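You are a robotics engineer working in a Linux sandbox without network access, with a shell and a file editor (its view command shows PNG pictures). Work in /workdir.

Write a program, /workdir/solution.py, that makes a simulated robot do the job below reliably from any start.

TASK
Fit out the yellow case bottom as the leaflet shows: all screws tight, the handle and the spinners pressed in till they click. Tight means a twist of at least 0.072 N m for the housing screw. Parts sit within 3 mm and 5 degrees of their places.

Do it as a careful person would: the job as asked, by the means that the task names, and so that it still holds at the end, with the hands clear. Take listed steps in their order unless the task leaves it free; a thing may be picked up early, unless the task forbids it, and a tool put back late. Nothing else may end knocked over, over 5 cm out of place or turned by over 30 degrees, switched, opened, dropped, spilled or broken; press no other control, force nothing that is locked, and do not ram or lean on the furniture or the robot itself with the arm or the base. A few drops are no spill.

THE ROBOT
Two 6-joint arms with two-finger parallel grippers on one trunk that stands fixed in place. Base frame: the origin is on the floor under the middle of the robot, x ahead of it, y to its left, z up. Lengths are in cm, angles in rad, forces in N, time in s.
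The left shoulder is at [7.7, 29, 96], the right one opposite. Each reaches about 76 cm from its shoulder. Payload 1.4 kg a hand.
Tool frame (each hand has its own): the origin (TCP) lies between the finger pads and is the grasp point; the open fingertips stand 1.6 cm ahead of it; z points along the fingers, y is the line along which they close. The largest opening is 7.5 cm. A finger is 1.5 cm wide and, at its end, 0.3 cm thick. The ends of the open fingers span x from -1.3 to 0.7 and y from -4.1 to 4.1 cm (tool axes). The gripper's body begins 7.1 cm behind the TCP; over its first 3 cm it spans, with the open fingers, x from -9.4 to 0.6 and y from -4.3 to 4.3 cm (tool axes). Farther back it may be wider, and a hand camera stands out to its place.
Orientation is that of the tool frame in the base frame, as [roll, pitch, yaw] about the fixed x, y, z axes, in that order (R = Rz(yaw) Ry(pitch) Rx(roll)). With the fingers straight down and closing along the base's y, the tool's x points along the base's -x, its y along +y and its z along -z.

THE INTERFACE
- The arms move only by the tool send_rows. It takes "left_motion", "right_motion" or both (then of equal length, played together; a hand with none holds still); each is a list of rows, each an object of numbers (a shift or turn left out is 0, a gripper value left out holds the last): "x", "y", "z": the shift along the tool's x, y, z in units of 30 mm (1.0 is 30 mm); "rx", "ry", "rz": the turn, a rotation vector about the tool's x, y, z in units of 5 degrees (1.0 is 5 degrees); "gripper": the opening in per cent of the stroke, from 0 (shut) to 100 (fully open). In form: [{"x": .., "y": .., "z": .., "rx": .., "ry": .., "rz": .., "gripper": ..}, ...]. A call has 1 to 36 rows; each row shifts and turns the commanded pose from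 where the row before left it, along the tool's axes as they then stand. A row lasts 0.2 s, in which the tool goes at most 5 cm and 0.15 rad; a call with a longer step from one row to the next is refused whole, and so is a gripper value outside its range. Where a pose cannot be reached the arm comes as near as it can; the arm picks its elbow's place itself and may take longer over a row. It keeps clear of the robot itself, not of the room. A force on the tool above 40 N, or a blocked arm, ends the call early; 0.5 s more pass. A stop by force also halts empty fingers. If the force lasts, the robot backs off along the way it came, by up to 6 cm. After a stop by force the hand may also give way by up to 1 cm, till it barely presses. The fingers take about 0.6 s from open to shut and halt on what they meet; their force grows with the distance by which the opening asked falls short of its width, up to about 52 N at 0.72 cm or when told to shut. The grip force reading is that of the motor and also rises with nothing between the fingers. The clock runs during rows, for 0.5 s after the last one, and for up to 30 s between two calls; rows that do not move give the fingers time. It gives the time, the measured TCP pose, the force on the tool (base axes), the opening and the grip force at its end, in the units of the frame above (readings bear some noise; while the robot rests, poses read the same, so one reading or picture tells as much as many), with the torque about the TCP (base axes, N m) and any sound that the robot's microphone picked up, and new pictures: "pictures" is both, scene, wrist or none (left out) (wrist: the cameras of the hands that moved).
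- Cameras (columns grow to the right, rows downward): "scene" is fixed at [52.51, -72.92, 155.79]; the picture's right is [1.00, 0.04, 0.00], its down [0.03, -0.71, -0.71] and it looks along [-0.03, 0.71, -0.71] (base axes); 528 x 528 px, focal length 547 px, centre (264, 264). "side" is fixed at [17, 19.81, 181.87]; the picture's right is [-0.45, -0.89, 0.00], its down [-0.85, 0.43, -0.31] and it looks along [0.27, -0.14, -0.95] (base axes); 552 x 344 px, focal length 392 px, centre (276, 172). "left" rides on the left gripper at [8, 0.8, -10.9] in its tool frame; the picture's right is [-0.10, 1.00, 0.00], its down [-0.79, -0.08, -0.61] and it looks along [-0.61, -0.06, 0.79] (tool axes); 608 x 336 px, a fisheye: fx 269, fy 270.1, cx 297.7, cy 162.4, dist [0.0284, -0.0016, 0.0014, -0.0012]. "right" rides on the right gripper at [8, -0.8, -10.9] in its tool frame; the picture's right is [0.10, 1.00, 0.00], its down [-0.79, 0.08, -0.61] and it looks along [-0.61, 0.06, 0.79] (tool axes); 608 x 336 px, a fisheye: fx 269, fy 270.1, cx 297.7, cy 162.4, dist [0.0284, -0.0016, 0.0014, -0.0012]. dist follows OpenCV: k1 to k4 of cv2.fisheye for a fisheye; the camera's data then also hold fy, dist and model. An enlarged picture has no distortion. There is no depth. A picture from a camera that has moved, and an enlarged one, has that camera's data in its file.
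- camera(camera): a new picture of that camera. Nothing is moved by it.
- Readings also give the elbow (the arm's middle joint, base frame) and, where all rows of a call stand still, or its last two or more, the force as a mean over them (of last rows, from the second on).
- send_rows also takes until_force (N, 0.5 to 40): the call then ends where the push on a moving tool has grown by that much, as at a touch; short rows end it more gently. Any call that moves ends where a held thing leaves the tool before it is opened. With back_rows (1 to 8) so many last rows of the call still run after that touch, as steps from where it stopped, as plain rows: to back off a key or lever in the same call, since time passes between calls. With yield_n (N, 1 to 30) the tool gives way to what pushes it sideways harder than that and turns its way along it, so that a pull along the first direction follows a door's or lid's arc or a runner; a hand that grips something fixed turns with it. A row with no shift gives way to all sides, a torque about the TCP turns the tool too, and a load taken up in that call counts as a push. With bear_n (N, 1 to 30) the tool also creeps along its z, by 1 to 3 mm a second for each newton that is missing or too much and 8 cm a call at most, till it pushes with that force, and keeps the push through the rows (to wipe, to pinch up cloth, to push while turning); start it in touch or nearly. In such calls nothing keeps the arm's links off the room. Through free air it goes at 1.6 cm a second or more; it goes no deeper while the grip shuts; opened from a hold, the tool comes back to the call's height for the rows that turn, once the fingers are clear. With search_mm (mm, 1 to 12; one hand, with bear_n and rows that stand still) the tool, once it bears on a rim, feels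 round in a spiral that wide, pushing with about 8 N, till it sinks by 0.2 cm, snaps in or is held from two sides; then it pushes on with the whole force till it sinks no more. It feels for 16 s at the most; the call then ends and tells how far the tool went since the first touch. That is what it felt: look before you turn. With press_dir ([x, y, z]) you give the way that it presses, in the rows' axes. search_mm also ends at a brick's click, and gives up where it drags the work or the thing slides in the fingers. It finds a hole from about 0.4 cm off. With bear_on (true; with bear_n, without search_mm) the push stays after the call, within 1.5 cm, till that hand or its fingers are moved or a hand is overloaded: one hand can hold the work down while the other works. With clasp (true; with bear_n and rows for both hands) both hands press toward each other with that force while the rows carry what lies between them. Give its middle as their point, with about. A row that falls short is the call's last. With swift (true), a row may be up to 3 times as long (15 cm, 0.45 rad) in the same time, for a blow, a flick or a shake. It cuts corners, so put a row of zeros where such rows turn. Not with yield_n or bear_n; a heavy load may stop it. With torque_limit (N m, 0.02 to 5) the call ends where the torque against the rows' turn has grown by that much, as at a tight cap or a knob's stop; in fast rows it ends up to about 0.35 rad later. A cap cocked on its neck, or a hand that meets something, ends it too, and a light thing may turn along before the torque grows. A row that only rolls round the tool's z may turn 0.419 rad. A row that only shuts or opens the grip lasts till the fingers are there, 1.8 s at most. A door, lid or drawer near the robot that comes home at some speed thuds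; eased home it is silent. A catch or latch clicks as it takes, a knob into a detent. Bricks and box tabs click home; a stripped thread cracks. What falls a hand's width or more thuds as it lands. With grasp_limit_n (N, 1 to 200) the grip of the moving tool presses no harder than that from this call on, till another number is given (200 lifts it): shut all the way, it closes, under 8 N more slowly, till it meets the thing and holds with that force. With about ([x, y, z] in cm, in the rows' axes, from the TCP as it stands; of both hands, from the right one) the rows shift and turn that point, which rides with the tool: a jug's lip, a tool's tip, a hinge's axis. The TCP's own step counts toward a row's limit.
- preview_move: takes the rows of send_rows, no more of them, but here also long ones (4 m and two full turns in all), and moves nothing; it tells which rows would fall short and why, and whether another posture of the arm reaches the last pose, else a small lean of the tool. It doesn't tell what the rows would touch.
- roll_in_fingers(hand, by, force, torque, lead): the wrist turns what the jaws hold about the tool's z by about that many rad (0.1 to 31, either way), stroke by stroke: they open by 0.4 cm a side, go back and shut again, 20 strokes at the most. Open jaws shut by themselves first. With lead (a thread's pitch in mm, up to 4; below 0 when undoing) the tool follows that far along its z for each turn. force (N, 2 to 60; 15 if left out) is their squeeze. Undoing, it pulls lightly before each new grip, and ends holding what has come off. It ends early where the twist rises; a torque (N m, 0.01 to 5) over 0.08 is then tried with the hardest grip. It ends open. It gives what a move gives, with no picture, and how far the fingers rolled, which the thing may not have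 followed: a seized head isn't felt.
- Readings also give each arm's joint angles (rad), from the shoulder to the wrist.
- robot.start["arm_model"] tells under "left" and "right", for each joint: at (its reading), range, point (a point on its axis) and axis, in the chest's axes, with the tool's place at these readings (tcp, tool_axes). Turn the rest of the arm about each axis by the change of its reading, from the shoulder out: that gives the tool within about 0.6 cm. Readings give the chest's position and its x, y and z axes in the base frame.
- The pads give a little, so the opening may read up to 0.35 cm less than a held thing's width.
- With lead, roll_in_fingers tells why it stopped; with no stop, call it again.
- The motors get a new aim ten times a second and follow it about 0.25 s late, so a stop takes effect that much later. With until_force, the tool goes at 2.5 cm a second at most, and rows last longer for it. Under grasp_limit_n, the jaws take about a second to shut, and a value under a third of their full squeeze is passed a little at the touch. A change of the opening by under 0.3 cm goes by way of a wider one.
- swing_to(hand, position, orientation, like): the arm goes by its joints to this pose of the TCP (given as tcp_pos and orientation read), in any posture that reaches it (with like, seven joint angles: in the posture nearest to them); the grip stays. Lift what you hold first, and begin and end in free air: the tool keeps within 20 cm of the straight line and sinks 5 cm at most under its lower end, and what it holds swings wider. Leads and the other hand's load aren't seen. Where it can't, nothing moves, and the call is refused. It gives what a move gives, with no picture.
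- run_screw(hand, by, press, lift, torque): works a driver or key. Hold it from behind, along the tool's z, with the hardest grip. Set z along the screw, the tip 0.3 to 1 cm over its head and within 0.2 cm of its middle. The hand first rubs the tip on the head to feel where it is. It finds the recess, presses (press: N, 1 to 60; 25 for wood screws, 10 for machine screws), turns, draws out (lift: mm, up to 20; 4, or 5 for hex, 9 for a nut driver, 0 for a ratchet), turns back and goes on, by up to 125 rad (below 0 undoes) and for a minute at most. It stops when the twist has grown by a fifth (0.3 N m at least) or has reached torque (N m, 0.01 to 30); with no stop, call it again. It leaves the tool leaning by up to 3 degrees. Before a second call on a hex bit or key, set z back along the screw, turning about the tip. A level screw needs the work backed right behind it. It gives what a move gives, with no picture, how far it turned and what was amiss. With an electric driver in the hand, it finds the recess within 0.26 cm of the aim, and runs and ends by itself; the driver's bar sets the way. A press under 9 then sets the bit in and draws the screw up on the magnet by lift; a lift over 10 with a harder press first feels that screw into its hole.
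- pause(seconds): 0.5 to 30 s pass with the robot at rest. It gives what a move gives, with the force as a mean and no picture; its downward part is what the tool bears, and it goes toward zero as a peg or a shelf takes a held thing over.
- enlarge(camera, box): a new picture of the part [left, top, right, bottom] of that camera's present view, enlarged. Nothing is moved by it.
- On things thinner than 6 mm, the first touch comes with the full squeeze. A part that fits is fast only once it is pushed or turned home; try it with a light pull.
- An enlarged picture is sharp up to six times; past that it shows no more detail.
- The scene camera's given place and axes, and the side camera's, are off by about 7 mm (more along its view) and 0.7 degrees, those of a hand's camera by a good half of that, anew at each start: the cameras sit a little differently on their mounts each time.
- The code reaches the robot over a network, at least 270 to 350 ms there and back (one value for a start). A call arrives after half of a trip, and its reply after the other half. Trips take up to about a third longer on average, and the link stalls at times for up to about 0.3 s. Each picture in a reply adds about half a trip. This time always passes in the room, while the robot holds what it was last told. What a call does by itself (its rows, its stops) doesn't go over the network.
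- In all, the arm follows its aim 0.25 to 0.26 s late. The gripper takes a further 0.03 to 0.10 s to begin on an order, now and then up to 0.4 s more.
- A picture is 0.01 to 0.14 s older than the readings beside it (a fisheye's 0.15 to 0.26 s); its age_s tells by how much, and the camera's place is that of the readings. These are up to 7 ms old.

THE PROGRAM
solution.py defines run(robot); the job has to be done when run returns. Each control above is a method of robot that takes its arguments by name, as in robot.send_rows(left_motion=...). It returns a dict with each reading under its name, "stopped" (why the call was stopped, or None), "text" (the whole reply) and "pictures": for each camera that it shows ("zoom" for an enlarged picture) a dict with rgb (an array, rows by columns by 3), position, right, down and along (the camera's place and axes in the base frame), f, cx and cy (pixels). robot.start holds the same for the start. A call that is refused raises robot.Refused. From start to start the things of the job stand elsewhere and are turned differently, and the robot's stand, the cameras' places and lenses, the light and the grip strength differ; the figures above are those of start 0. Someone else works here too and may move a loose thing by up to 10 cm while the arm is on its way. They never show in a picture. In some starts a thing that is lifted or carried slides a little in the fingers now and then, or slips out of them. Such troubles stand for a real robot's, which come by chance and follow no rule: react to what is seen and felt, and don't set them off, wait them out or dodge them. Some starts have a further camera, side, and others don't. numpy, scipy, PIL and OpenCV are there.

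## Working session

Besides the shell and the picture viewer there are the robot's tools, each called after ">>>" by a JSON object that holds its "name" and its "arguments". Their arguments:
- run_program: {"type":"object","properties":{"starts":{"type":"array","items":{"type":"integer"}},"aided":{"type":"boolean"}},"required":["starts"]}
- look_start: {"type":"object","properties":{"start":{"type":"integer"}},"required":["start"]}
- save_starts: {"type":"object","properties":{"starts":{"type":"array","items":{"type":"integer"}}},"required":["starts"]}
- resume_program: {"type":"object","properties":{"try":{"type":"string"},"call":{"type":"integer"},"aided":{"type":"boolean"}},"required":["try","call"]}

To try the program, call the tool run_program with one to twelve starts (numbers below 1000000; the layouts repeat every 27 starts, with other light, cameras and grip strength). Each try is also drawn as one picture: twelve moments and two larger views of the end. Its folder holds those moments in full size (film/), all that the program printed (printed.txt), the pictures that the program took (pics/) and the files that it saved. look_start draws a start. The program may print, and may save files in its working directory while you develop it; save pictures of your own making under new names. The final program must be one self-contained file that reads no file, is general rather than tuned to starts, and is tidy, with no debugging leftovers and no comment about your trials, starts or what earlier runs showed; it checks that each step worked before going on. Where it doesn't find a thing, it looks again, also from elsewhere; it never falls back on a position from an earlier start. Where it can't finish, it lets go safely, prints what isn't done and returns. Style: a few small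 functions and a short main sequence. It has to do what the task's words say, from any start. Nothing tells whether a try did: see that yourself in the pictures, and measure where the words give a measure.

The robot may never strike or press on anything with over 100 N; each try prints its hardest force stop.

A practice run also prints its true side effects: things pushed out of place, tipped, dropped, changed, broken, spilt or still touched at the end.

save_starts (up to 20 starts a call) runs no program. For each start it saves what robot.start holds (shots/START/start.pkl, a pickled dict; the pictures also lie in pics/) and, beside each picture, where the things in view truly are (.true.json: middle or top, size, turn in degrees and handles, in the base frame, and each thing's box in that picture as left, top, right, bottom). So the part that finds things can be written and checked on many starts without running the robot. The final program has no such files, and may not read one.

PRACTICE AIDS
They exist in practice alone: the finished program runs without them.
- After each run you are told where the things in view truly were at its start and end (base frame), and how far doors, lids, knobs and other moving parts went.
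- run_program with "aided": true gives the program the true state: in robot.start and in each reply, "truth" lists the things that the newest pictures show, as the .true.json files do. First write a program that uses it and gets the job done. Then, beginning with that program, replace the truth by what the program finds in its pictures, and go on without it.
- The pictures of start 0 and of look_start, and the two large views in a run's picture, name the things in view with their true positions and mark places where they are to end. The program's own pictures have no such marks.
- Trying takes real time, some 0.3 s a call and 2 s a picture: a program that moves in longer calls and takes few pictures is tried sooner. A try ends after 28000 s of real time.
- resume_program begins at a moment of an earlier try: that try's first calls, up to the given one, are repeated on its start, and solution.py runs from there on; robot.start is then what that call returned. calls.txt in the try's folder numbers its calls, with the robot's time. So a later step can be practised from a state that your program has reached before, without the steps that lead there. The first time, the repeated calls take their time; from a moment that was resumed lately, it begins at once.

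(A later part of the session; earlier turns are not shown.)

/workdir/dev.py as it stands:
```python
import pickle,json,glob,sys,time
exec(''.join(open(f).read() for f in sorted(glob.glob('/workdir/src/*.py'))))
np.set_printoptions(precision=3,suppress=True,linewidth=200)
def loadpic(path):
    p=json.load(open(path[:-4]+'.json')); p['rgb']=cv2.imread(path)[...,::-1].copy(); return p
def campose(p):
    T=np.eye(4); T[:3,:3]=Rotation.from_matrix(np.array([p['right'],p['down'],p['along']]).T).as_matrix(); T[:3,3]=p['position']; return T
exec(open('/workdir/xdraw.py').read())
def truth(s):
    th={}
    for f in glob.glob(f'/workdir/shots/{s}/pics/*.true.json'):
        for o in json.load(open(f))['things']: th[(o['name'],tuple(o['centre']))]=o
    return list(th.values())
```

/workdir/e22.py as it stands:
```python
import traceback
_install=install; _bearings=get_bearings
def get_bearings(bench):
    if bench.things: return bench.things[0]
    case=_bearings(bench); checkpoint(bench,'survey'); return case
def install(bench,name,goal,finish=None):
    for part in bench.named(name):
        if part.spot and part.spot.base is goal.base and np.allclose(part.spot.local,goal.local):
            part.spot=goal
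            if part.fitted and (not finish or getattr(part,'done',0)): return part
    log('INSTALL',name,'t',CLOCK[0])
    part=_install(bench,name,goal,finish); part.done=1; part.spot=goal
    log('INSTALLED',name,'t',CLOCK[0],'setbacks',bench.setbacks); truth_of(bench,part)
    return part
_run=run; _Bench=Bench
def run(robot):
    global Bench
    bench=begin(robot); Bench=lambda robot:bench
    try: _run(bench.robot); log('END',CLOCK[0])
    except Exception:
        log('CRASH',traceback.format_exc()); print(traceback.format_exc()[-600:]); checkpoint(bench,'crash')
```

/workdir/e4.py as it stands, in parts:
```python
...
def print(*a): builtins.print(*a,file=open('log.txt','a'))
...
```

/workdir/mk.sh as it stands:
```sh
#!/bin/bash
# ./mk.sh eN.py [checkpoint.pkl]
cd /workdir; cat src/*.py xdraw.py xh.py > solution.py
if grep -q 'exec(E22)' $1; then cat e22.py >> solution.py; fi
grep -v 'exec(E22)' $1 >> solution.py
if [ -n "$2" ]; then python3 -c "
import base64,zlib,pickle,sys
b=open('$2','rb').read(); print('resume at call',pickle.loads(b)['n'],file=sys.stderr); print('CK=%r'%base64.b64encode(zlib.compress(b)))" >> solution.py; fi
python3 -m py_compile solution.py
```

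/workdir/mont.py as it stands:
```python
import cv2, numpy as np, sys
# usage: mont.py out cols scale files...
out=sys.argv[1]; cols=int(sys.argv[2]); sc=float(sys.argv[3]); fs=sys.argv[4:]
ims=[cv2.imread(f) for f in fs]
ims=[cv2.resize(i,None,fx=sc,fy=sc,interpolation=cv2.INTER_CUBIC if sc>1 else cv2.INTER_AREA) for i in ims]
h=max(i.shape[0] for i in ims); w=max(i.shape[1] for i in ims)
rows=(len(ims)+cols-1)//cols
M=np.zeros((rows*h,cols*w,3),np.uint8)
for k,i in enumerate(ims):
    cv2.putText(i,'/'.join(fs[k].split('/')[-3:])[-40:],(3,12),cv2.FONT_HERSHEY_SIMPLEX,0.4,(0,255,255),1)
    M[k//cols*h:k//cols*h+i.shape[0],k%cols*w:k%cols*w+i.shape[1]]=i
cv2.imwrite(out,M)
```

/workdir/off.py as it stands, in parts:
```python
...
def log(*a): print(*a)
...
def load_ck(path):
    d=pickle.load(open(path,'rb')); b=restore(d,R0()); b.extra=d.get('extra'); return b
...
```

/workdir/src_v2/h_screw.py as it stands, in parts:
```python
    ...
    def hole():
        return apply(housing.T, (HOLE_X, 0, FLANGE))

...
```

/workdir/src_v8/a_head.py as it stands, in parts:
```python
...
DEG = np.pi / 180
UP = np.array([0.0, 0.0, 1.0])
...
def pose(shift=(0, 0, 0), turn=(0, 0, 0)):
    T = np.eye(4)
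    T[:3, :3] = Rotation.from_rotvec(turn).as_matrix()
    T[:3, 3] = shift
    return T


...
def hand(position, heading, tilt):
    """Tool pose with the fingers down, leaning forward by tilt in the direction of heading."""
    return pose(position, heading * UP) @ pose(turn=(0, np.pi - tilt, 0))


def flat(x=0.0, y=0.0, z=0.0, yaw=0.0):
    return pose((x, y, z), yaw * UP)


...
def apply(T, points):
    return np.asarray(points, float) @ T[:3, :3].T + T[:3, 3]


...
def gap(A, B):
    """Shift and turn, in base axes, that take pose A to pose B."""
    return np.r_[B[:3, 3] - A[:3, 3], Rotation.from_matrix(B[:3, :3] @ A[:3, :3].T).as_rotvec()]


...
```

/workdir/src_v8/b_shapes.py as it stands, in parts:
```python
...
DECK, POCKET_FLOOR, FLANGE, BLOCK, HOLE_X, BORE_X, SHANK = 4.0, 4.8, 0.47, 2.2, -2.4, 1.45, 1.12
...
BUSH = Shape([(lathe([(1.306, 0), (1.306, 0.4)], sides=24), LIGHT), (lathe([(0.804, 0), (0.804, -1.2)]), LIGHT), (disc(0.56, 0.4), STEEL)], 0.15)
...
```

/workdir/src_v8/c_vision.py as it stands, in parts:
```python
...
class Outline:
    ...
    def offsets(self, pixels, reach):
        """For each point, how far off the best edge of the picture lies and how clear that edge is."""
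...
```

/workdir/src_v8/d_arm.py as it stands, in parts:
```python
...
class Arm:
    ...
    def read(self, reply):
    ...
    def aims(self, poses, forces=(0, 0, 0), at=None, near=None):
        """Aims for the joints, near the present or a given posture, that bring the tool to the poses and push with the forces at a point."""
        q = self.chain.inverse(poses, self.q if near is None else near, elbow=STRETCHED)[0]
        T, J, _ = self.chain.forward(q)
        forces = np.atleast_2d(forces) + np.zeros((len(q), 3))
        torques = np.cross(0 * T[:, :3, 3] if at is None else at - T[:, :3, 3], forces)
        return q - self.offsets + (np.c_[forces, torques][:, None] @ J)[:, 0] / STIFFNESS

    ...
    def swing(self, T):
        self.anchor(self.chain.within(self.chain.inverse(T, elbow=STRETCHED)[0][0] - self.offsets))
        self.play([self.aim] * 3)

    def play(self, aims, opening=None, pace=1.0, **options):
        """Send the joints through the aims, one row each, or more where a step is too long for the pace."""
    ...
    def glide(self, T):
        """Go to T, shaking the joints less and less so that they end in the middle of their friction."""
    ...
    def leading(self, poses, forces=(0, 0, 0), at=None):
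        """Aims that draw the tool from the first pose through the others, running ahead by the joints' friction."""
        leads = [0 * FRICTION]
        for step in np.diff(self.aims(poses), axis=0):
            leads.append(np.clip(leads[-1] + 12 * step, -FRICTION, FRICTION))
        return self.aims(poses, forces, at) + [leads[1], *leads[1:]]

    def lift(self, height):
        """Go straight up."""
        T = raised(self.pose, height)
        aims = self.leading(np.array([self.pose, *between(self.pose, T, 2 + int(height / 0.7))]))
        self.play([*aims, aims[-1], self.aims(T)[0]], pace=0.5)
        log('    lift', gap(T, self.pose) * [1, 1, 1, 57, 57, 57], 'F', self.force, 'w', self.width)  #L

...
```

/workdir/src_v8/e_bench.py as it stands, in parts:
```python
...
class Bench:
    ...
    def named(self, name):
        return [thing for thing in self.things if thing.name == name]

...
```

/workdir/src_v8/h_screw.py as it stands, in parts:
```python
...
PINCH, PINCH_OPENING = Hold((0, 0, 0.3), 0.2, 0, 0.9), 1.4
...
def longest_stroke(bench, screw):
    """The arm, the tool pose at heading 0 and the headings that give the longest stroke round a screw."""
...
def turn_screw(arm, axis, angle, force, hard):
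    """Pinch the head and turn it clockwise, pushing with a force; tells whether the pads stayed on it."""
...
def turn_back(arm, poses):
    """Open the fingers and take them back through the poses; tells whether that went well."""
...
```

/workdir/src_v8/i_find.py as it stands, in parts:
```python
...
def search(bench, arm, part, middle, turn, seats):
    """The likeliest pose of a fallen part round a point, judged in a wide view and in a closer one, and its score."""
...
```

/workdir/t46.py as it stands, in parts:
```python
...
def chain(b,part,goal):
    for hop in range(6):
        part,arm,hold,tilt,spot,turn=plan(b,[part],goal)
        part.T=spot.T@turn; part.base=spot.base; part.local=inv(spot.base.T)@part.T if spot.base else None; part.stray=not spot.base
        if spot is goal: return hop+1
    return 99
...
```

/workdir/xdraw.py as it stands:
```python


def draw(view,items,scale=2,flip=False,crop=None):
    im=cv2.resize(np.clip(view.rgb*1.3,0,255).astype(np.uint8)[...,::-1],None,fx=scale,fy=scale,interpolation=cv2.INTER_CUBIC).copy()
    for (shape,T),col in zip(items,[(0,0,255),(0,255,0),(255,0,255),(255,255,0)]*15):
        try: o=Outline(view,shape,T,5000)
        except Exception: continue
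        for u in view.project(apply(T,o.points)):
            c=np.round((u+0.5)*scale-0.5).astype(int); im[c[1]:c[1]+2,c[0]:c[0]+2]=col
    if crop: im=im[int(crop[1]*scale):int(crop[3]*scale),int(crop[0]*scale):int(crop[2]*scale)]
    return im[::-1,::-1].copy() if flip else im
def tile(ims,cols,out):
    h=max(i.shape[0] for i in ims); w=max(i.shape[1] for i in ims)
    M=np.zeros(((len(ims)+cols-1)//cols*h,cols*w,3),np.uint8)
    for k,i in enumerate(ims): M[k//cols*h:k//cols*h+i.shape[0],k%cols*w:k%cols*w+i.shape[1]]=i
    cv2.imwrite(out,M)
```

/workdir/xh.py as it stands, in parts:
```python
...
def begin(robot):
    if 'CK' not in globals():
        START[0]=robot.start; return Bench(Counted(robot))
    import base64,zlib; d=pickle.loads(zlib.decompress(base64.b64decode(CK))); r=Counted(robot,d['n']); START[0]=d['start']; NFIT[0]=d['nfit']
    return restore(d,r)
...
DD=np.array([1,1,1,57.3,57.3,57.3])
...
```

View /workdir/pics/m.png

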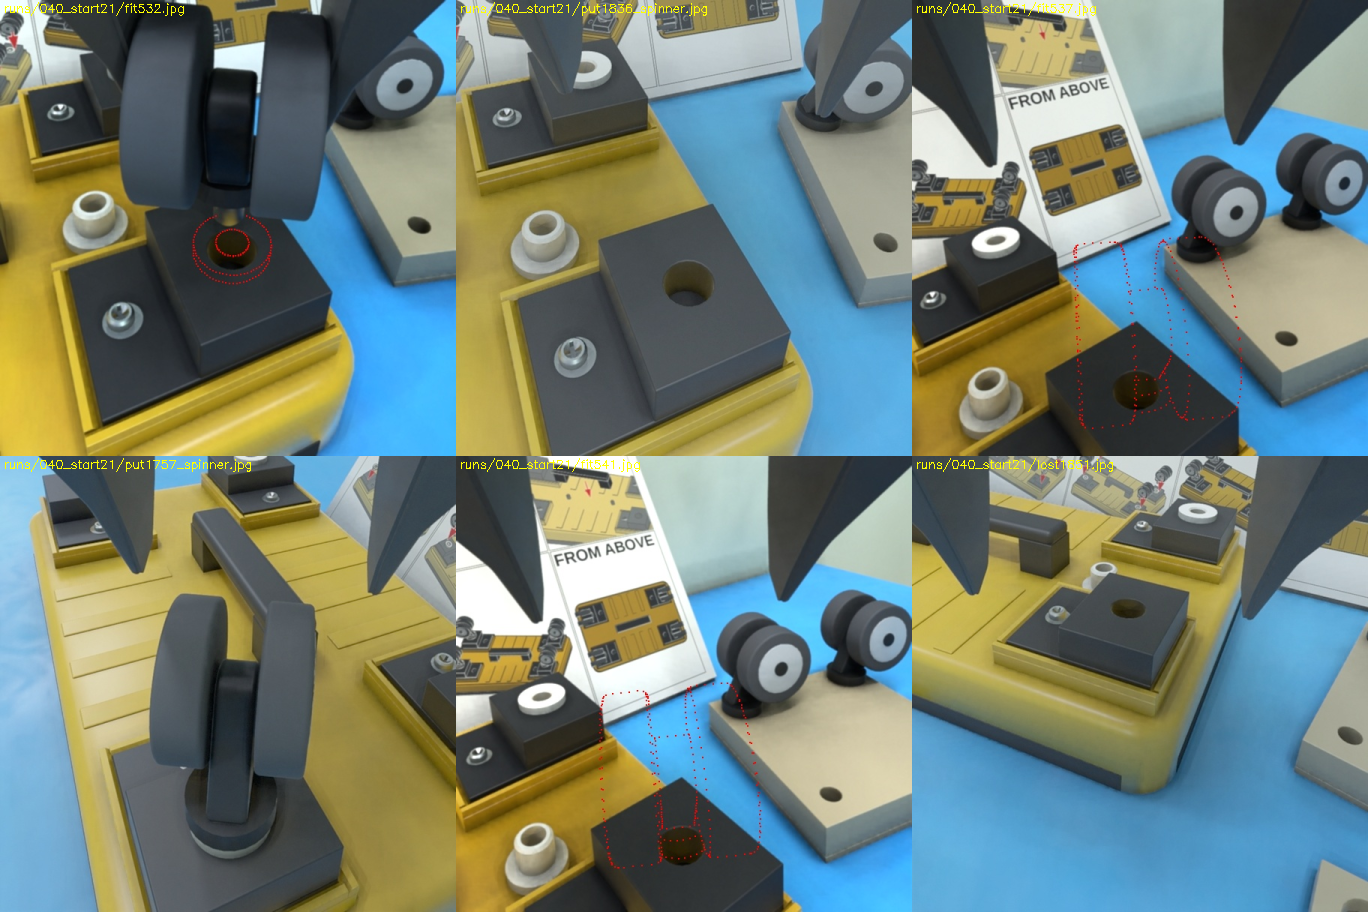

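```bash
cd /workdir; d=runs/040_start21; python3 mont.py pics/m.png 3 0.75 $d/fit509.jpg $d/fit510.jpg $d/fit514.jpg; cat > t66.py <<'EOF'
import re,glob,sys
for f in sorted(glob.glob('runs/040_*/log.txt')+glob.glob('runs/036_*/log.txt')):
    L=[l for l in open(f).read().split('\n') if 'TEXT' not in l]; st=0; out=[]; low=[]; sp=False
    for i,l in enumerate(L):
        if l.startswith('plan spinner'):
            sp=True; z=float(re.findall(r'[-\d.]+',l)[2]); st=1 if z>81 else 0
        if st==1 and l.startswith('   closed'): st=2
        elif st==2 and l.startswith('    lift'):
            v=re.findall(r'-?\d+\.\d*',l); out.append(' '.join(v[:3])); st=0
        if sp and ' BUSH ' in l: low.append(re.search(r'm=([\d.]+)',l).group(1)[1:])
    print(f[5:-8],out,' '.join(low))
EOF
python3 t66.py; ls runs/040_start26 runs/040_start18| grep ck_finish; cat off.py | head -30
```

```text
036_start27 [] 
036_start28 [] .67 .53 .00
036_start29 [] 
036_start30 [] .73 .75
036_start31 [] .71 .76
036_start32 [] 
036_start34 [] 
036_start35 [] .68 .76
036_start36 [] .80 .77
036_start37 [] 
036_start39 [] 
036_start41 [] .64 .67
040_start17 ['-0.26 0.21 -0.63', '-0.22 0.17 -0.84'] .80 .82 .91 .95 .67 .75 .81 .84 .85 .00 .68 .72 .72 .77 .75 .74
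040_start18 ['-0.24 0.2 -0.54', '-0.27 0.18 -0.56'] .83 .81 .86 .97 .69 .74 .00 .00 .61 .76 .74 .74 .73 .76 .75 .79
040_start19 ['-0.24 0.2 -0.61', '-0.07 0.08 -0.25'] .81 .82 .48 .98 .71 .77 .70 .72 .00 .96 .80 .80 .75 .72 .75 .76
040_start20 ['-0.27 0.28 -0.64', '-0.23 0.3 -0.67'] .86 .82 .62 .98 .73 .79 .78 .81 .79 .00 .75 .76 .73 .73 .74 .76
040_start21 ['-0.18 0.08 -0.83'] .84 .84 .00 .98 .72 .74 .05 .06 .20 .22 .72 .74 .75 .75 .05 .05
040_start22 ['-0.22 0.25 -0.72', '-0.17 0.06 -0.38'] .82 .80 .93 .90 .72 .79 .67 .76 .93 .00 .77 .69 .74 .78 .73 .76
040_start23 ['-0.09 0.29 -0.7', '-0.04 0.1 -0.12'] .86 .89 .00 .92 .68 .70 .74 .75 .00 .00 .80 .81 .73 .85 .74 .74
040_start24 ['-0.18 0.21 -0.5', '-0.22 0.23 -0.64'] .82 .82 .77 .96 .71 .69 .79 .75 .00 .97 .72 .72 .70 .78 .78 .77
040_start25 [] 
040_start26 ['-0.19 0.14 -0.67', '-0.06 0.22 -0.6'] .85 .85 .91 .00 .76 .74 .79 .78 .00 .94 .74 .74 .74 .74 .76 .79
040_start82 [] 
040_start89 ['-0.15 0.1 -0.41', '-0.32 0.12 -0.89'] .82 .79 .00 .00 .73 .76 .76 .79 .00 .90 .73 .76 .72 .80 .71 .76
ck_finish1202.pkl
ck_finish1390.pkl
ck_finish1435.pkl
ck_finish1479.pkl
ck_finish1665.pkl
ck_finish276.pkl
ck_finish464.pkl
ck_finish813.pkl
ck_finish924.pkl
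ck_finish1456.pkl
ck_finish1508.pkl
ck_finish1556.pkl
ck_finish1601.pkl
ck_finish294.pkl
ck_finish513.pkl
ck_finish684.pkl
ck_finish966.pkl
# offline replay helpers
exec(open('/workdir/dev.py').read())
def log(*a): print(*a)
SHAPES={k:v for k,v in globals().items() if isinstance(v,Shape)}
SHAPES.update(F0=FINGERS[0],F1=FINGERS[1])
def shape_of(x): return SHAPES[x] if isinstance(x,str) else Shape(*x)
def load_fit(path):
    d=pickle.load(open(path,'rb')); p=d['pic']; p['rgb']=cv2.imdecode(p['rgb'],1); d['view']=View(p,d['cam'],[(shape_of(a),T) for a,T in d['others']]); d['name']=d['shape'] if isinstance(d['shape'],str) else 'x'; d['shape']=shape_of(d['shape']); return d
class R0: pass
HOLDLIST=[h for d in (HOLDS,ANY_HOLDS) for l in d.values() for h in l]
_x=open('/workdir/xh.py').read(); exec(_x[_x.index('def restore'):_x.index('def begin')])
def load_ck(path):
    d=pickle.load(open(path,'rb')); b=restore(d,R0()); b.extra=d.get('extra'); return b
DD=np.array([1,1,1,57.3,57.3,57.3])
```

View /workdir/pics/m.png

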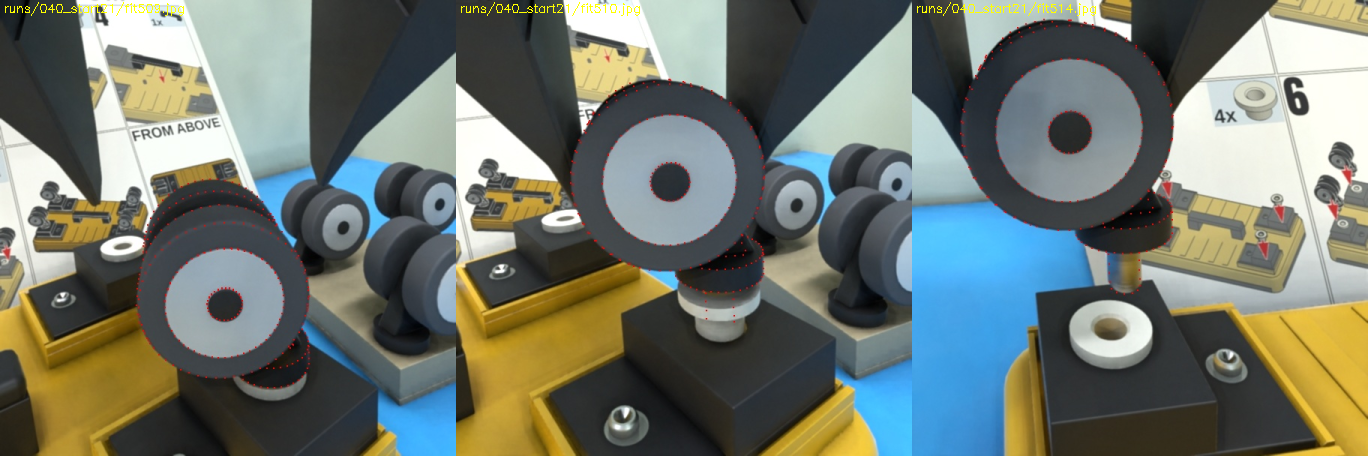

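```bash
cd /workdir; cat > t67.py <<'EOF'
import re,glob,sys,cv2,numpy as np
ims=[]
for f in sorted(glob.glob(f'runs/{sys.argv[1]}_*/log.txt')):
    L=[l for l in open(f).read().split('\n') if 'TEXT' not in l]; st=0
    for i,l in enumerate(L):
        if l.startswith('plan spinner'):
            z=float(re.findall(r'[-\d.]+',l)[2]); st=1 if z>81 else 0
        if st==1 and l.startswith('   closed'): st=2
        elif st==2 and l.startswith('    lift'): st=3; lf=l
        elif st==3 and l.startswith('   fit'):
            im=cv2.resize(cv2.imread(f[:-7]+l.split()[0]+'.jpg')[200:560,150:510],(230,230)); cv2.putText(im,f[14:-8]+' '+lf.split('F')[1][:18],(2,14),0,.45,(0,255,255)); ims.append(im); st=0
while len(ims)%7: ims.append(ims[0]*0)
cv2.imwrite('pics/m.png',np.vstack([np.hstack(ims[i:i+7]) for i in range(0,len(ims),7)]))
EOF
python3 t67.py 040
cat > t68.py <<'EOF'
__name__='x'; exec(open('/workdir/off.py').read())
out={}
for s,ck in((26,966),(18,464)):
    b=load_ck(f'runs/040_start{s}/ck_finish{ck}.pkl'); screw=[t for t in b.named('screw') if t.spot and not t.fitted][0]
    arm,tool,h=longest_stroke(b,screw); hole=apply(screw.base.T,(HOLE_X,0,FLANGE))
    out[s]=(arm.side,arm.offsets.round(5).tolist(),hole.round(3).tolist(),float(np.arccos(-tool[2,2])),float(h[0]),float(h[-1]))
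print(out)
EOF
python3 t68.py
```

```text
{26: ('right', [-0.02367, 0.00633, 0.00739, 0.04752, 0.01238, -0.00474], [47.951, -5.615, 79.324], 0.3665191429188089, 2.0943951023931953, 0.0), 18: ('left', [-0.04127, 0.07981, -0.11293, 0.11911, 0.00012, -0.03637], [49.881, 2.031, 79.479], 0.4188790204786389, 0.4363323129985824, -1.6580627893946132)}
```

View /workdir/pics/m.png

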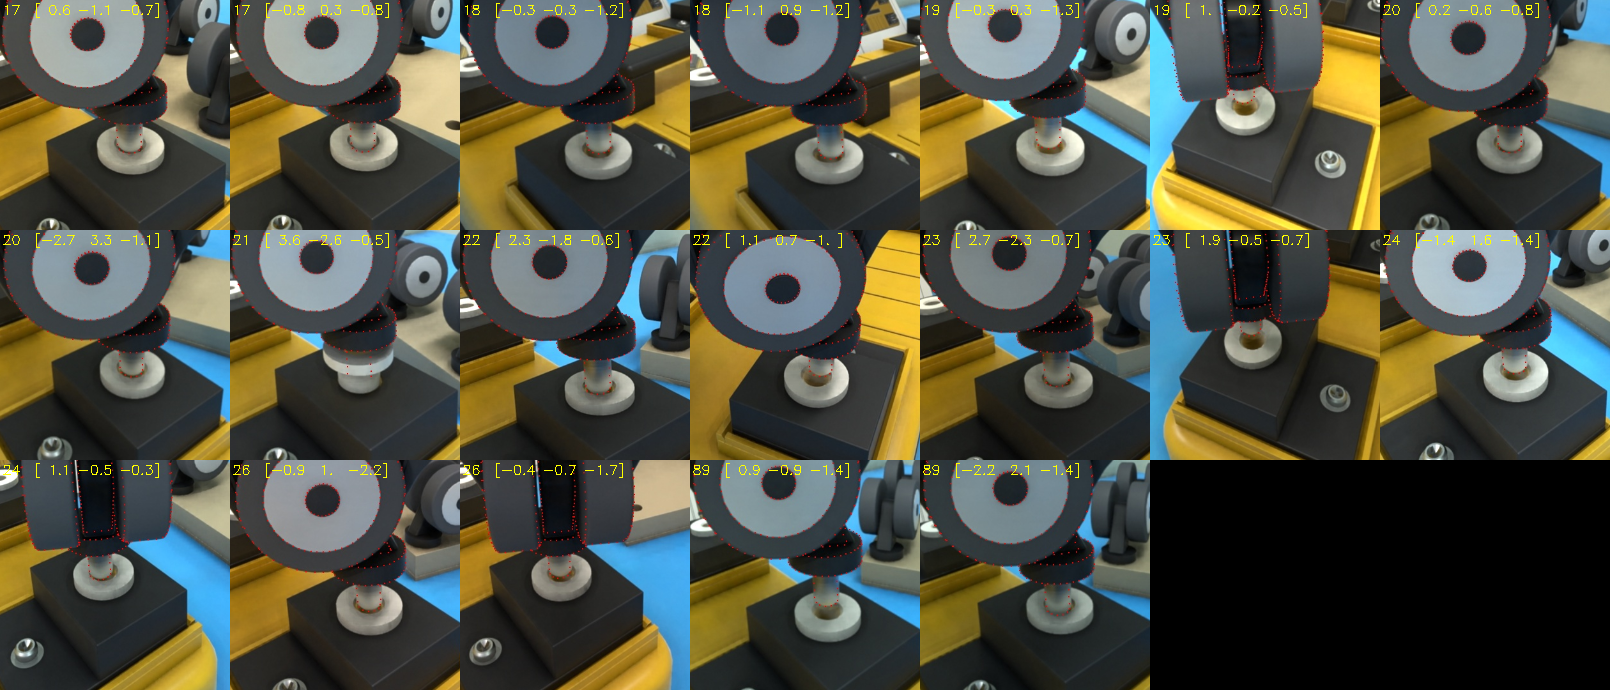

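```bash
cd /workdir; cat > e27.py <<'EOF'
D={26: ('right', [-0.02367, 0.00633, 0.00739, 0.04752, 0.01238, -0.00474], [47.951, -5.615, 79.324], 0.3665191429188089, 2.0943951023931953, 0.0), 18: ('left', [-0.04127, 0.07981, -0.11293, 0.11911, 0.00012, -0.03637], [49.881, 2.031, 79.479], 0.4188790204786389, 0.4363323129985824, -1.6580627893946132)}
def run(robot):
    c=[o for o in robot.start['truth'] if o['name']=='case bottom'][0]['centre']
    side,off,hole,tilt,h0,h1=D[18 if c[1]<-5 else 26]
    b=begin(robot); arm=b.left if side=='left' else b.right; arm.offsets=np.array(off); hole=np.array(hole)
    other=b.left if side!='left' else b.right; s=1 if other is b.left else -1; other.swing(hand((26,s*42,101),s*.5,0))
    at=lambda h,z:flat(*hole+z*UP,h)@PINCH.tool(tilt)
    def tr(tag,f):
        try: f(); log(tag,'ok',arm.q,'aim-q',(arm.aim-arm.q)/DEG,gap(arm.chain.pose(arm.q),arm.chain.pose(arm.aim))*DD)
        except Trouble as t: log(tag,'TROUBLE',t)
    for z in (-0.5,5):
      for mode in range(3):
        arm.swing(at(h0,z+3)); arm.glide(at(h0,z))
        tr('turn',lambda:turn_screw(arm,hole+z*UP,h0-h1,np.array([-1,.5,-5]),False))
        log(robot.preview_move(**{side+'_motion':[{'x':0}]})['text'][-300:].replace('\n',' | '))
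        if mode==0: tr('null',lambda:arm.play([arm.aim,*arm.leading(np.array([arm.pose,at(h1+.1,z+.3),at(h1+.2,z+.3)]))],1.4))
        if mode==1: log('back',turn_back(arm,[at(h,z+.3) for h in np.linspace(h1,h0,19)]))
        if mode==2:
            a=arm.aims(arm.pose)[0]; L=arm.leading(np.array([arm.pose]+[at(h,z+.3) for h in np.linspace(h1,h0,19)]))
            tr('relaxed',lambda:arm.play([a,a,*L],[0]+[1.4]*(len(L)+1)))
        arm.lift(3)
EOF
./mk.sh e27.py
```

```text
(no output)
```

>>> {"name": "run_program", "arguments": {"starts": [26,18], "aided": true}}

```text
start 26: the program ran to its end; ended at 121 s after 46 calls; force stops 0; side effects: none; picture: runs/043_start26/film.png
truly, at the start (base frame, cm): case bottom middle [55.4, 3.3, 76.6], turned -95.0 degrees; swivel bush middle [44.4, -23.8, 75.2], turned -87.0 degrees; swivel bush middle [44.6, -27.8, 75.2], turned -87.0 degrees; wheel housing middle [53.8, 27.3, 75.1], turned -95.0 degrees; wheel housing middle [49.3, 39.3, 75.1], turned 102.0 degrees; swivel bush middle [44.8, -31.8, 75.2], turned -87.0 degrees; wheel housing middle [65.6, 27.4, 75.1], turned -86.0 degrees; swivel bush middle [45.0, -35.8, 75.2], turned -87.0 degrees; wheel housing middle [74.7, 30.8, 75.1], turned 120.0 degrees; housing screw middle [36.2, -23.7, 75.2], turned -84.0 degrees; twin spinner middle [55.0, -22.9, 78.3], turned -110.0 degrees; housing screw middle [36.7, -27.7, 75.2], turned -84.0 degrees; twin spinner middle [52.0, -31.4, 78.3], turned -110.0 degrees; housing screw middle [37.1, -31.6, 75.2], turned -84.0 degrees; twin spinner middle [63.5, -25.9, 78.3], turned -110.0 degrees; housing screw middle [37.5, -35.6, 75.2], turned -84.0 degrees
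truly, at the end (base frame, cm): case bottom middle [55.4, 3.6, 76.6], turned -95.0 degrees; swivel bush middle [44.4, -23.8, 75.2], turned -87.0 degrees; swivel bush middle [44.6, -27.8, 75.2], turned -87.0 degrees; wheel housing middle [53.8, 27.3, 75.1], turned -95.0 degrees; wheel housing middle [49.3, 39.3, 75.1], turned 102.0 degrees; swivel bush middle [44.8, -31.8, 75.2], turned -87.0 degrees; wheel housing middle [65.6, 27.4, 75.1], turned -86.0 degrees; swivel bush middle [45.0, -35.8, 75.2], turned -87.0 degrees; wheel housing middle [74.7, 30.8, 75.1], turned 120.0 degrees; housing screw middle [36.2, -23.7, 75.2], turned -84.0 degrees; twin spinner middle [55.0, -22.9, 78.3], turned -110.0 degrees; housing screw middle [36.7, -27.7, 75.2], turned -84.0 degrees; twin spinner middle [52.0, -31.4, 78.3], turned -110.0 degrees; housing screw middle [37.1, -31.6, 75.2], turned -84.0 degrees; twin spinner middle [63.5, -25.9, 78.3], turned -110.0 degrees; housing screw middle [37.5, -35.6, 75.2], turned -84.0 degrees

start 18: the program ran to its end; ended at 122 s after 46 calls; force stops 0; side effects: none; picture: runs/043_start18/film.png
truly, at the start (base frame, cm): case bottom middle [54.8, -9.1, 76.6], turned -95.0 degrees; swivel bush middle [44.5, -33.3, 75.2], turned -88.0 degrees; swivel bush middle [44.6, -37.3, 75.2], turned -88.0 degrees; wheel housing middle [47.4, 16.8, 75.1], turned -97.0 degrees; wheel housing middle [48.0, 31.9, 75.1], turned 68.0 degrees; swivel bush middle [44.8, -41.3, 75.2], turned -88.0 degrees; wheel housing middle [60.4, 18.3, 75.1], turned -76.0 degrees; swivel bush middle [44.9, -45.3, 75.2], turned -88.0 degrees; wheel housing middle [58.9, 31.7, 75.1], turned 58.0 degrees; housing screw middle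 [36.7, -30.7, 75.2], turned -91.0 degrees; twin spinner middle [54.9, -32.4, 78.3], turned -92.0 degrees; housing screw middle [36.6, -34.7, 75.2], turned -91.0 degrees; twin spinner middle [54.7, -41.4, 78.3], turned -92.0 degrees; housing screw middle [36.5, -38.7, 75.2], turned -91.0 degrees; twin spinner middle [63.9, -32.7, 78.3], turned -92.0 degrees; housing screw middle [36.5, -42.7, 75.2], turned -91.0 degrees
truly, at the end (base frame, cm): case bottom middle [54.7, -8.6, 76.6], turned -95.0 degrees; swivel bush middle [44.5, -33.3, 75.2], turned -88.0 degrees; swivel bush middle [44.6, -37.3, 75.2], turned -88.0 degrees; wheel housing middle [47.4, 16.8, 75.1], turned -97.0 degrees; wheel housing middle [48.0, 31.9, 75.1], turned 68.0 degrees; swivel bush middle [44.8, -41.3, 75.2], turned -88.0 degrees; wheel housing middle [60.4, 18.3, 75.1], turned -76.0 degrees; swivel bush middle [44.9, -45.3, 75.2], turned -88.0 degrees; wheel housing middle [58.9, 31.7, 75.1], turned 58.0 degrees; housing screw middle [36.7, -30.7, 75.2], turned -91.0 degrees; twin spinner middle [54.9, -32.4, 78.3], turned -92.0 degrees; housing screw middle [36.6, -34.7, 75.2], turned -91.0 degrees; twin spinner middle [54.7, -41.4, 78.3], turned -92.0 degrees; housing screw middle [36.5, -38.7, 75.2], turned -91.0 degrees; twin spinner middle [63.9, -32.7, 78.3], turned -92.0 degrees; housing screw middle [36.5, -42.7, 75.2], turned -91.0 degrees
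```

```bash
cd /workdir; for d in $(ls -d runs/04[2-9]_*); do grep -v "glide\|lift" $d/log.txt | cut -c1-260; done; f=runs/040_start21/log.txt; n=$(grep -n "passed its limit" $f | cut -d: -f1); sed -n "$((n-16)),$((n+6))p" $f | grep -v TEXT | cut -c1-200;  n=$(grep -n "STOPPED 1938" $f | cut -d: -f1); sed -n "$((n-12)),$((n+3))p" $f | grep -v TEXT | cut -c1-200
```

```text
    turn t19 [-0.93  0.15 -0.45  0.52  2.44  0.15] F [-4.1  1.   5. ] w 0.03 q2 1.13 40.6
turn ok [ 0.55  0.94  1.13  0.84  1.19 -1.07] aim-q [-0.48  2.4   0.67  1.16  0.91 -0.54] [-0.87  1.37 -2.44  2.96  2.92  0.16]
every row is in reach
   SHORT [('left hand out of reach, approached as far as the arm can', "row 1 (row 1: the arm can't take that pose from this posture; short by 0.0 cm and 0.07 rad)")] [ 0.56  0.93  1.13  0.85  1.18 -1.07] [ 0.57  0.87  1.2   0.71  1.24 -0.85]
null TROUBLE the left arm fell short
    turn t37 [-0.78  0.36 -0.36  0.89  1.79  0.19] F [-3.7  0.3  3.3] w 0.0 q2 1.13 10.6
turn ok [ 0.56  0.93  1.13  0.83  1.2  -1.07] aim-q [-0.4   2.85  0.06  1.64  0.26 -0.38] [-1.02  1.16 -2.54  2.6   3.58  0.11]
every row is in reach
   SHORT [('left hand out of reach, approached as far as the arm can', "row 1 (row 1: the arm can't take that pose from this posture; short by 0.0 cm and 0.07 rad)")] [ 0.56  0.93  1.13  0.83  1.2  -1.07] [0.67 0.93 1.12 0.8  1.94 1.06]
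back False
    turn t55 [-0.83  0.31 -0.46  0.86  2.26  0.14] F [-2.4  0.5  3.4] w 0.0 q2 1.12 10.0
turn ok [ 0.55  0.94  1.12  0.85  1.2  -1.07] aim-q [-0.39  2.3   0.87  0.98  0.54 -0.37] [-1.    1.22 -2.43  2.62  3.12  0.17]
every row is in reach
relaxed ok [0.66 0.92 1.12 0.8  1.93 1.05] aim-q [ 0.32  0.96 -0.45  0.41  0.48  0.63] [-0.2  -0.07 -0.62  0.65  0.36  0.38]
    turn t76 [-1.46  1.21 -2.31  3.23  4.66  0.53] F [-4.5  2.  -0.9] w 0.0 q2 0.96 9.9
turn ok [ 0.55  0.95  0.96  1.07  1.21 -1.07] aim-q [-0.15  0.71 -0.26  0.37 -0.34 -0.39] [-0.1   0.12 -0.48  0.12  0.73 -0.26]
every row is in reach
null ok [ 0.56  0.85  1.03  0.92  1.24 -0.86] aim-q [ 0.24 -1.46  1.26 -0.91  0.41  0.28] [-0.06 -0.09  0.68 -0.3  -1.02  0.15]
    turn t93 [-1.5   1.19 -2.4   3.36  4.72  0.23] F [-4.3  2.3 -0.1] w 0.01 q2 0.96 11.1
turn ok [ 0.55  0.94  0.96  1.07  1.21 -1.07] aim-q [-0.23  0.53 -0.1   0.2  -0.4  -0.13] [-0.06  0.14 -0.39 -0.01  0.7   0.05]
every row is in reach
back True
    turn t113 [-1.49  1.18 -2.2   3.36  4.65  0.54] F [-3.3  1.4  0. ] w 0.0 q2 0.96 10.3
turn ok [ 0.55  0.94  0.96  1.06  1.21 -1.07] aim-q [-0.24  0.67  0.09  0.04 -0.47 -0.47] [-0.09  0.16 -0.59  0.    0.75 -0.27]
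every row is in reach
relaxed ok [0.66 0.88 0.98 0.98 1.93 1.05] aim-q [ 0.2   1.11 -0.97  0.92  0.39  0.37] [-0.12 -0.   -0.53  0.79  0.56  0.25]
    turn t18 [-0.85  0.06 -0.65 -0.54  1.91  0.75] F [-1.3 -2.2  3.8] w 0.0 q2 1.38 9.6
turn ok [0.58 0.8  1.38 0.61 1.74 0.52] aim-q [ 0.34  2.08  0.42  1.43 -0.22  0.73] [-1.39 -0.43 -1.97 -1.73  3.42 -0.28]
every row is in reach
   SHORT [('right hand out of reach, approached as far as the arm can', "row 1 (row 1: the arm can't take that pose from this posture; short by 0.0 cm and 0.07 rad)")] [0.58 0.8  1.38 0.61 1.74 0.52] [0.56 0.76 1.42 0.54 1.67 0.32]
null TROUBLE the right arm fell short
    turn t36 [-0.24  0.2  -0.24 -0.23  0.77  0.49] F [-1.  -2.2  4. ] w 0.0 q2 1.39 33.0
turn ok [0.58 0.8  1.39 0.58 1.74 0.52] aim-q [ 0.45  2.11  1.17  1.76 -0.55  0.67] [-1.99 -0.61 -2.39 -2.09  4.53 -0.01]
every row is in reach
   SHORT [('right hand out of reach, approached as far as the arm can', "row 1 (row 1: the arm can't take that pose from this posture; short by 0.0 cm and 0.087 rad)")] [0.57 0.8  1.39 0.58 1.74 0.52] [ 0.5   1.    1.01  1.1   1.18 -1.62]
back False
    turn t55 [ 0.02  0.02 -0.28 -0.31 -0.06  0.32] F [-0.1 -1.8  3.4] w 0.0 q2 1.42 30.6
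turn ok [0.57 0.79 1.42 0.55 1.74 0.52] aim-q [ 0.62  2.37  0.46  2.95 -1.01  0.82] [-2.27 -0.44 -2.36 -2.06  5.39  0.17]
every row is in reach
relaxed ok [ 0.5   0.98  1.02  1.09  1.19 -1.61] aim-q [-0.1   0.91 -0.43  0.44 -0.21 -0.13] [-0.15 -0.11 -0.56 -0.24  0.85  0.04]
    turn t75 [-1.95 -0.14 -2.08 -1.62  4.9   0.69] F [ 0.  -0.9  0. ] w 0.0 q2 1.30 30.2
turn ok [0.58 0.77 1.3  0.79 1.72 0.53] aim-q [ 0.07  0.71 -0.25  0.26  0.36  0.24] [-0.07 -0.09 -0.46 -0.61  0.41 -0.26]
every row is in reach
null ok [0.56 0.7  1.31 0.71 1.67 0.32] aim-q [-0.16 -0.54  0.15 -0.04 -0.24 -0.25] [ 0.06 -0.07  0.37  0.31 -0.28  0.16]
    turn t92 [-1.88 -0.2  -2.04 -1.66  4.66  0.81] F [-1.  -0.2 -0.6] w 0.01 q2 1.32 30.1
turn ok [0.58 0.75 1.32 0.78 1.73 0.53] aim-q [ 0.11  0.87 -0.45  0.55  0.23  0.43] [-0.15 -0.04 -0.5  -0.58  0.69 -0.36]
every row is in reach
back True
    turn t112 [-1.96 -0.36 -2.06 -1.53  4.88  0.43] F [-3.1 -2.7 -0.7] w 0.03 q2 1.31 27.4
turn ok [0.58 0.76 1.31 0.78 1.72 0.53] aim-q [ 0.31  1.07 -0.83  0.5   0.44  0.2 ] [-0.06  0.13 -0.48 -0.69  0.39 -0.  ]
every row is in reach
relaxed ok [ 0.5   0.95  0.86  1.29  1.19 -1.61] aim-q [-0.02  0.69 -0.07  0.2  -0.28 -0.29] [-0.16 -0.01 -0.53 -0.1   0.75  0.26]
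    lift [-0.01 -0.07 -0.25 -0.2   0.4  -0.01] F [-2.4 -1.1 -0.8] w 1.4
   MOVED since reading 0.13 0.213
   MOVED since reading 0.56 0.213
   fit387 CASE t=3452 m=0.80 d [ 0.03 -0.18  0.08  0.1  -0.07 -0.18] sd [0.01 0.01 0.02] 0.1s
   fit388 HOUSING t=3452 m=0.58 d [-0.04 -0.01 -0.04  0.04 -0.17 -0.  ] sd [0.01 0.01 0.02] 0.6s
   fit389 SCREW t=3452 m=0.57 d [ 0.04  0.02  0.03  0.01 -0.01 -0.01] sd [0.02 0.04 0.04] 0.4s
  screw gap 0.00 turned 6.75 hard 1.42 creep [ 0.09  0.16  0.04 -0.93]
    glide [-0.35 -0.04 -0.53 -0.27  0.5  -0.11] q2 0.56 F [1.6 1.  0.4]
    glide [-0.01 -0.04  0.43  0.22 -0.52 -0.08] q2 0.55 F [-0.9 -0.7 -0.1]
    glide [-0.3  -0.16 -1.16 -0.35  0.98 -0.01] q2 0.53 F [ 3.9  1.3 -0.3]
   STOPPED 3467.4 stopped in row 3 (right hand): the force on the tool passed its limit at 40 N (the readings are from after the stop); the commanded pose is now the measured one
    lift [-0.45 -0.24 -0.77 -0.41  0.89 -0.11] F [2.7 1.2 0.7] w 1.43
   fit390 CASE t=3474 m=0.80 d [ 0.02  0.15  0.2   0.15 -0.31  0.15] sd [0.01 0.01 0.01] 0.1s
    glide [-0.18  0.02 -0.02 -0.13 -0.3  -0.29] q2 0.54 F [-3.6  3.8  0.2]
    lower: left 1.08 -> 0.36 F [-3.2  2.5  0.9]
    lower: left 0.36 -> 0.27 F [-1.3  1.5  0.3]
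    lower: left 0.27 -> -0.02 F [-0.4 -0.2  0.8]
    turn t1930 [-0.02  0.36 -0.45  0.56  0.61  0.64] F [-2.7  0.7  8.1] w 0.77 q2 0.59 41.4
    back t1934 miss [-0.06 -0.03  0.27] bias [0.03 0.25 0.  ] F [-2.   2.5  0.1] q2 0.56 q6 0.37
   STOPPED 1938.8 stopped in row 15 (left hand): the arm was blocked (hand on something outside); the commanded pose is now the measured one
    lift [-0.24  0.22 -0.75  0.47  0.78  0.15] F [ 3.9 -2.2  0.8] w 1.41
```

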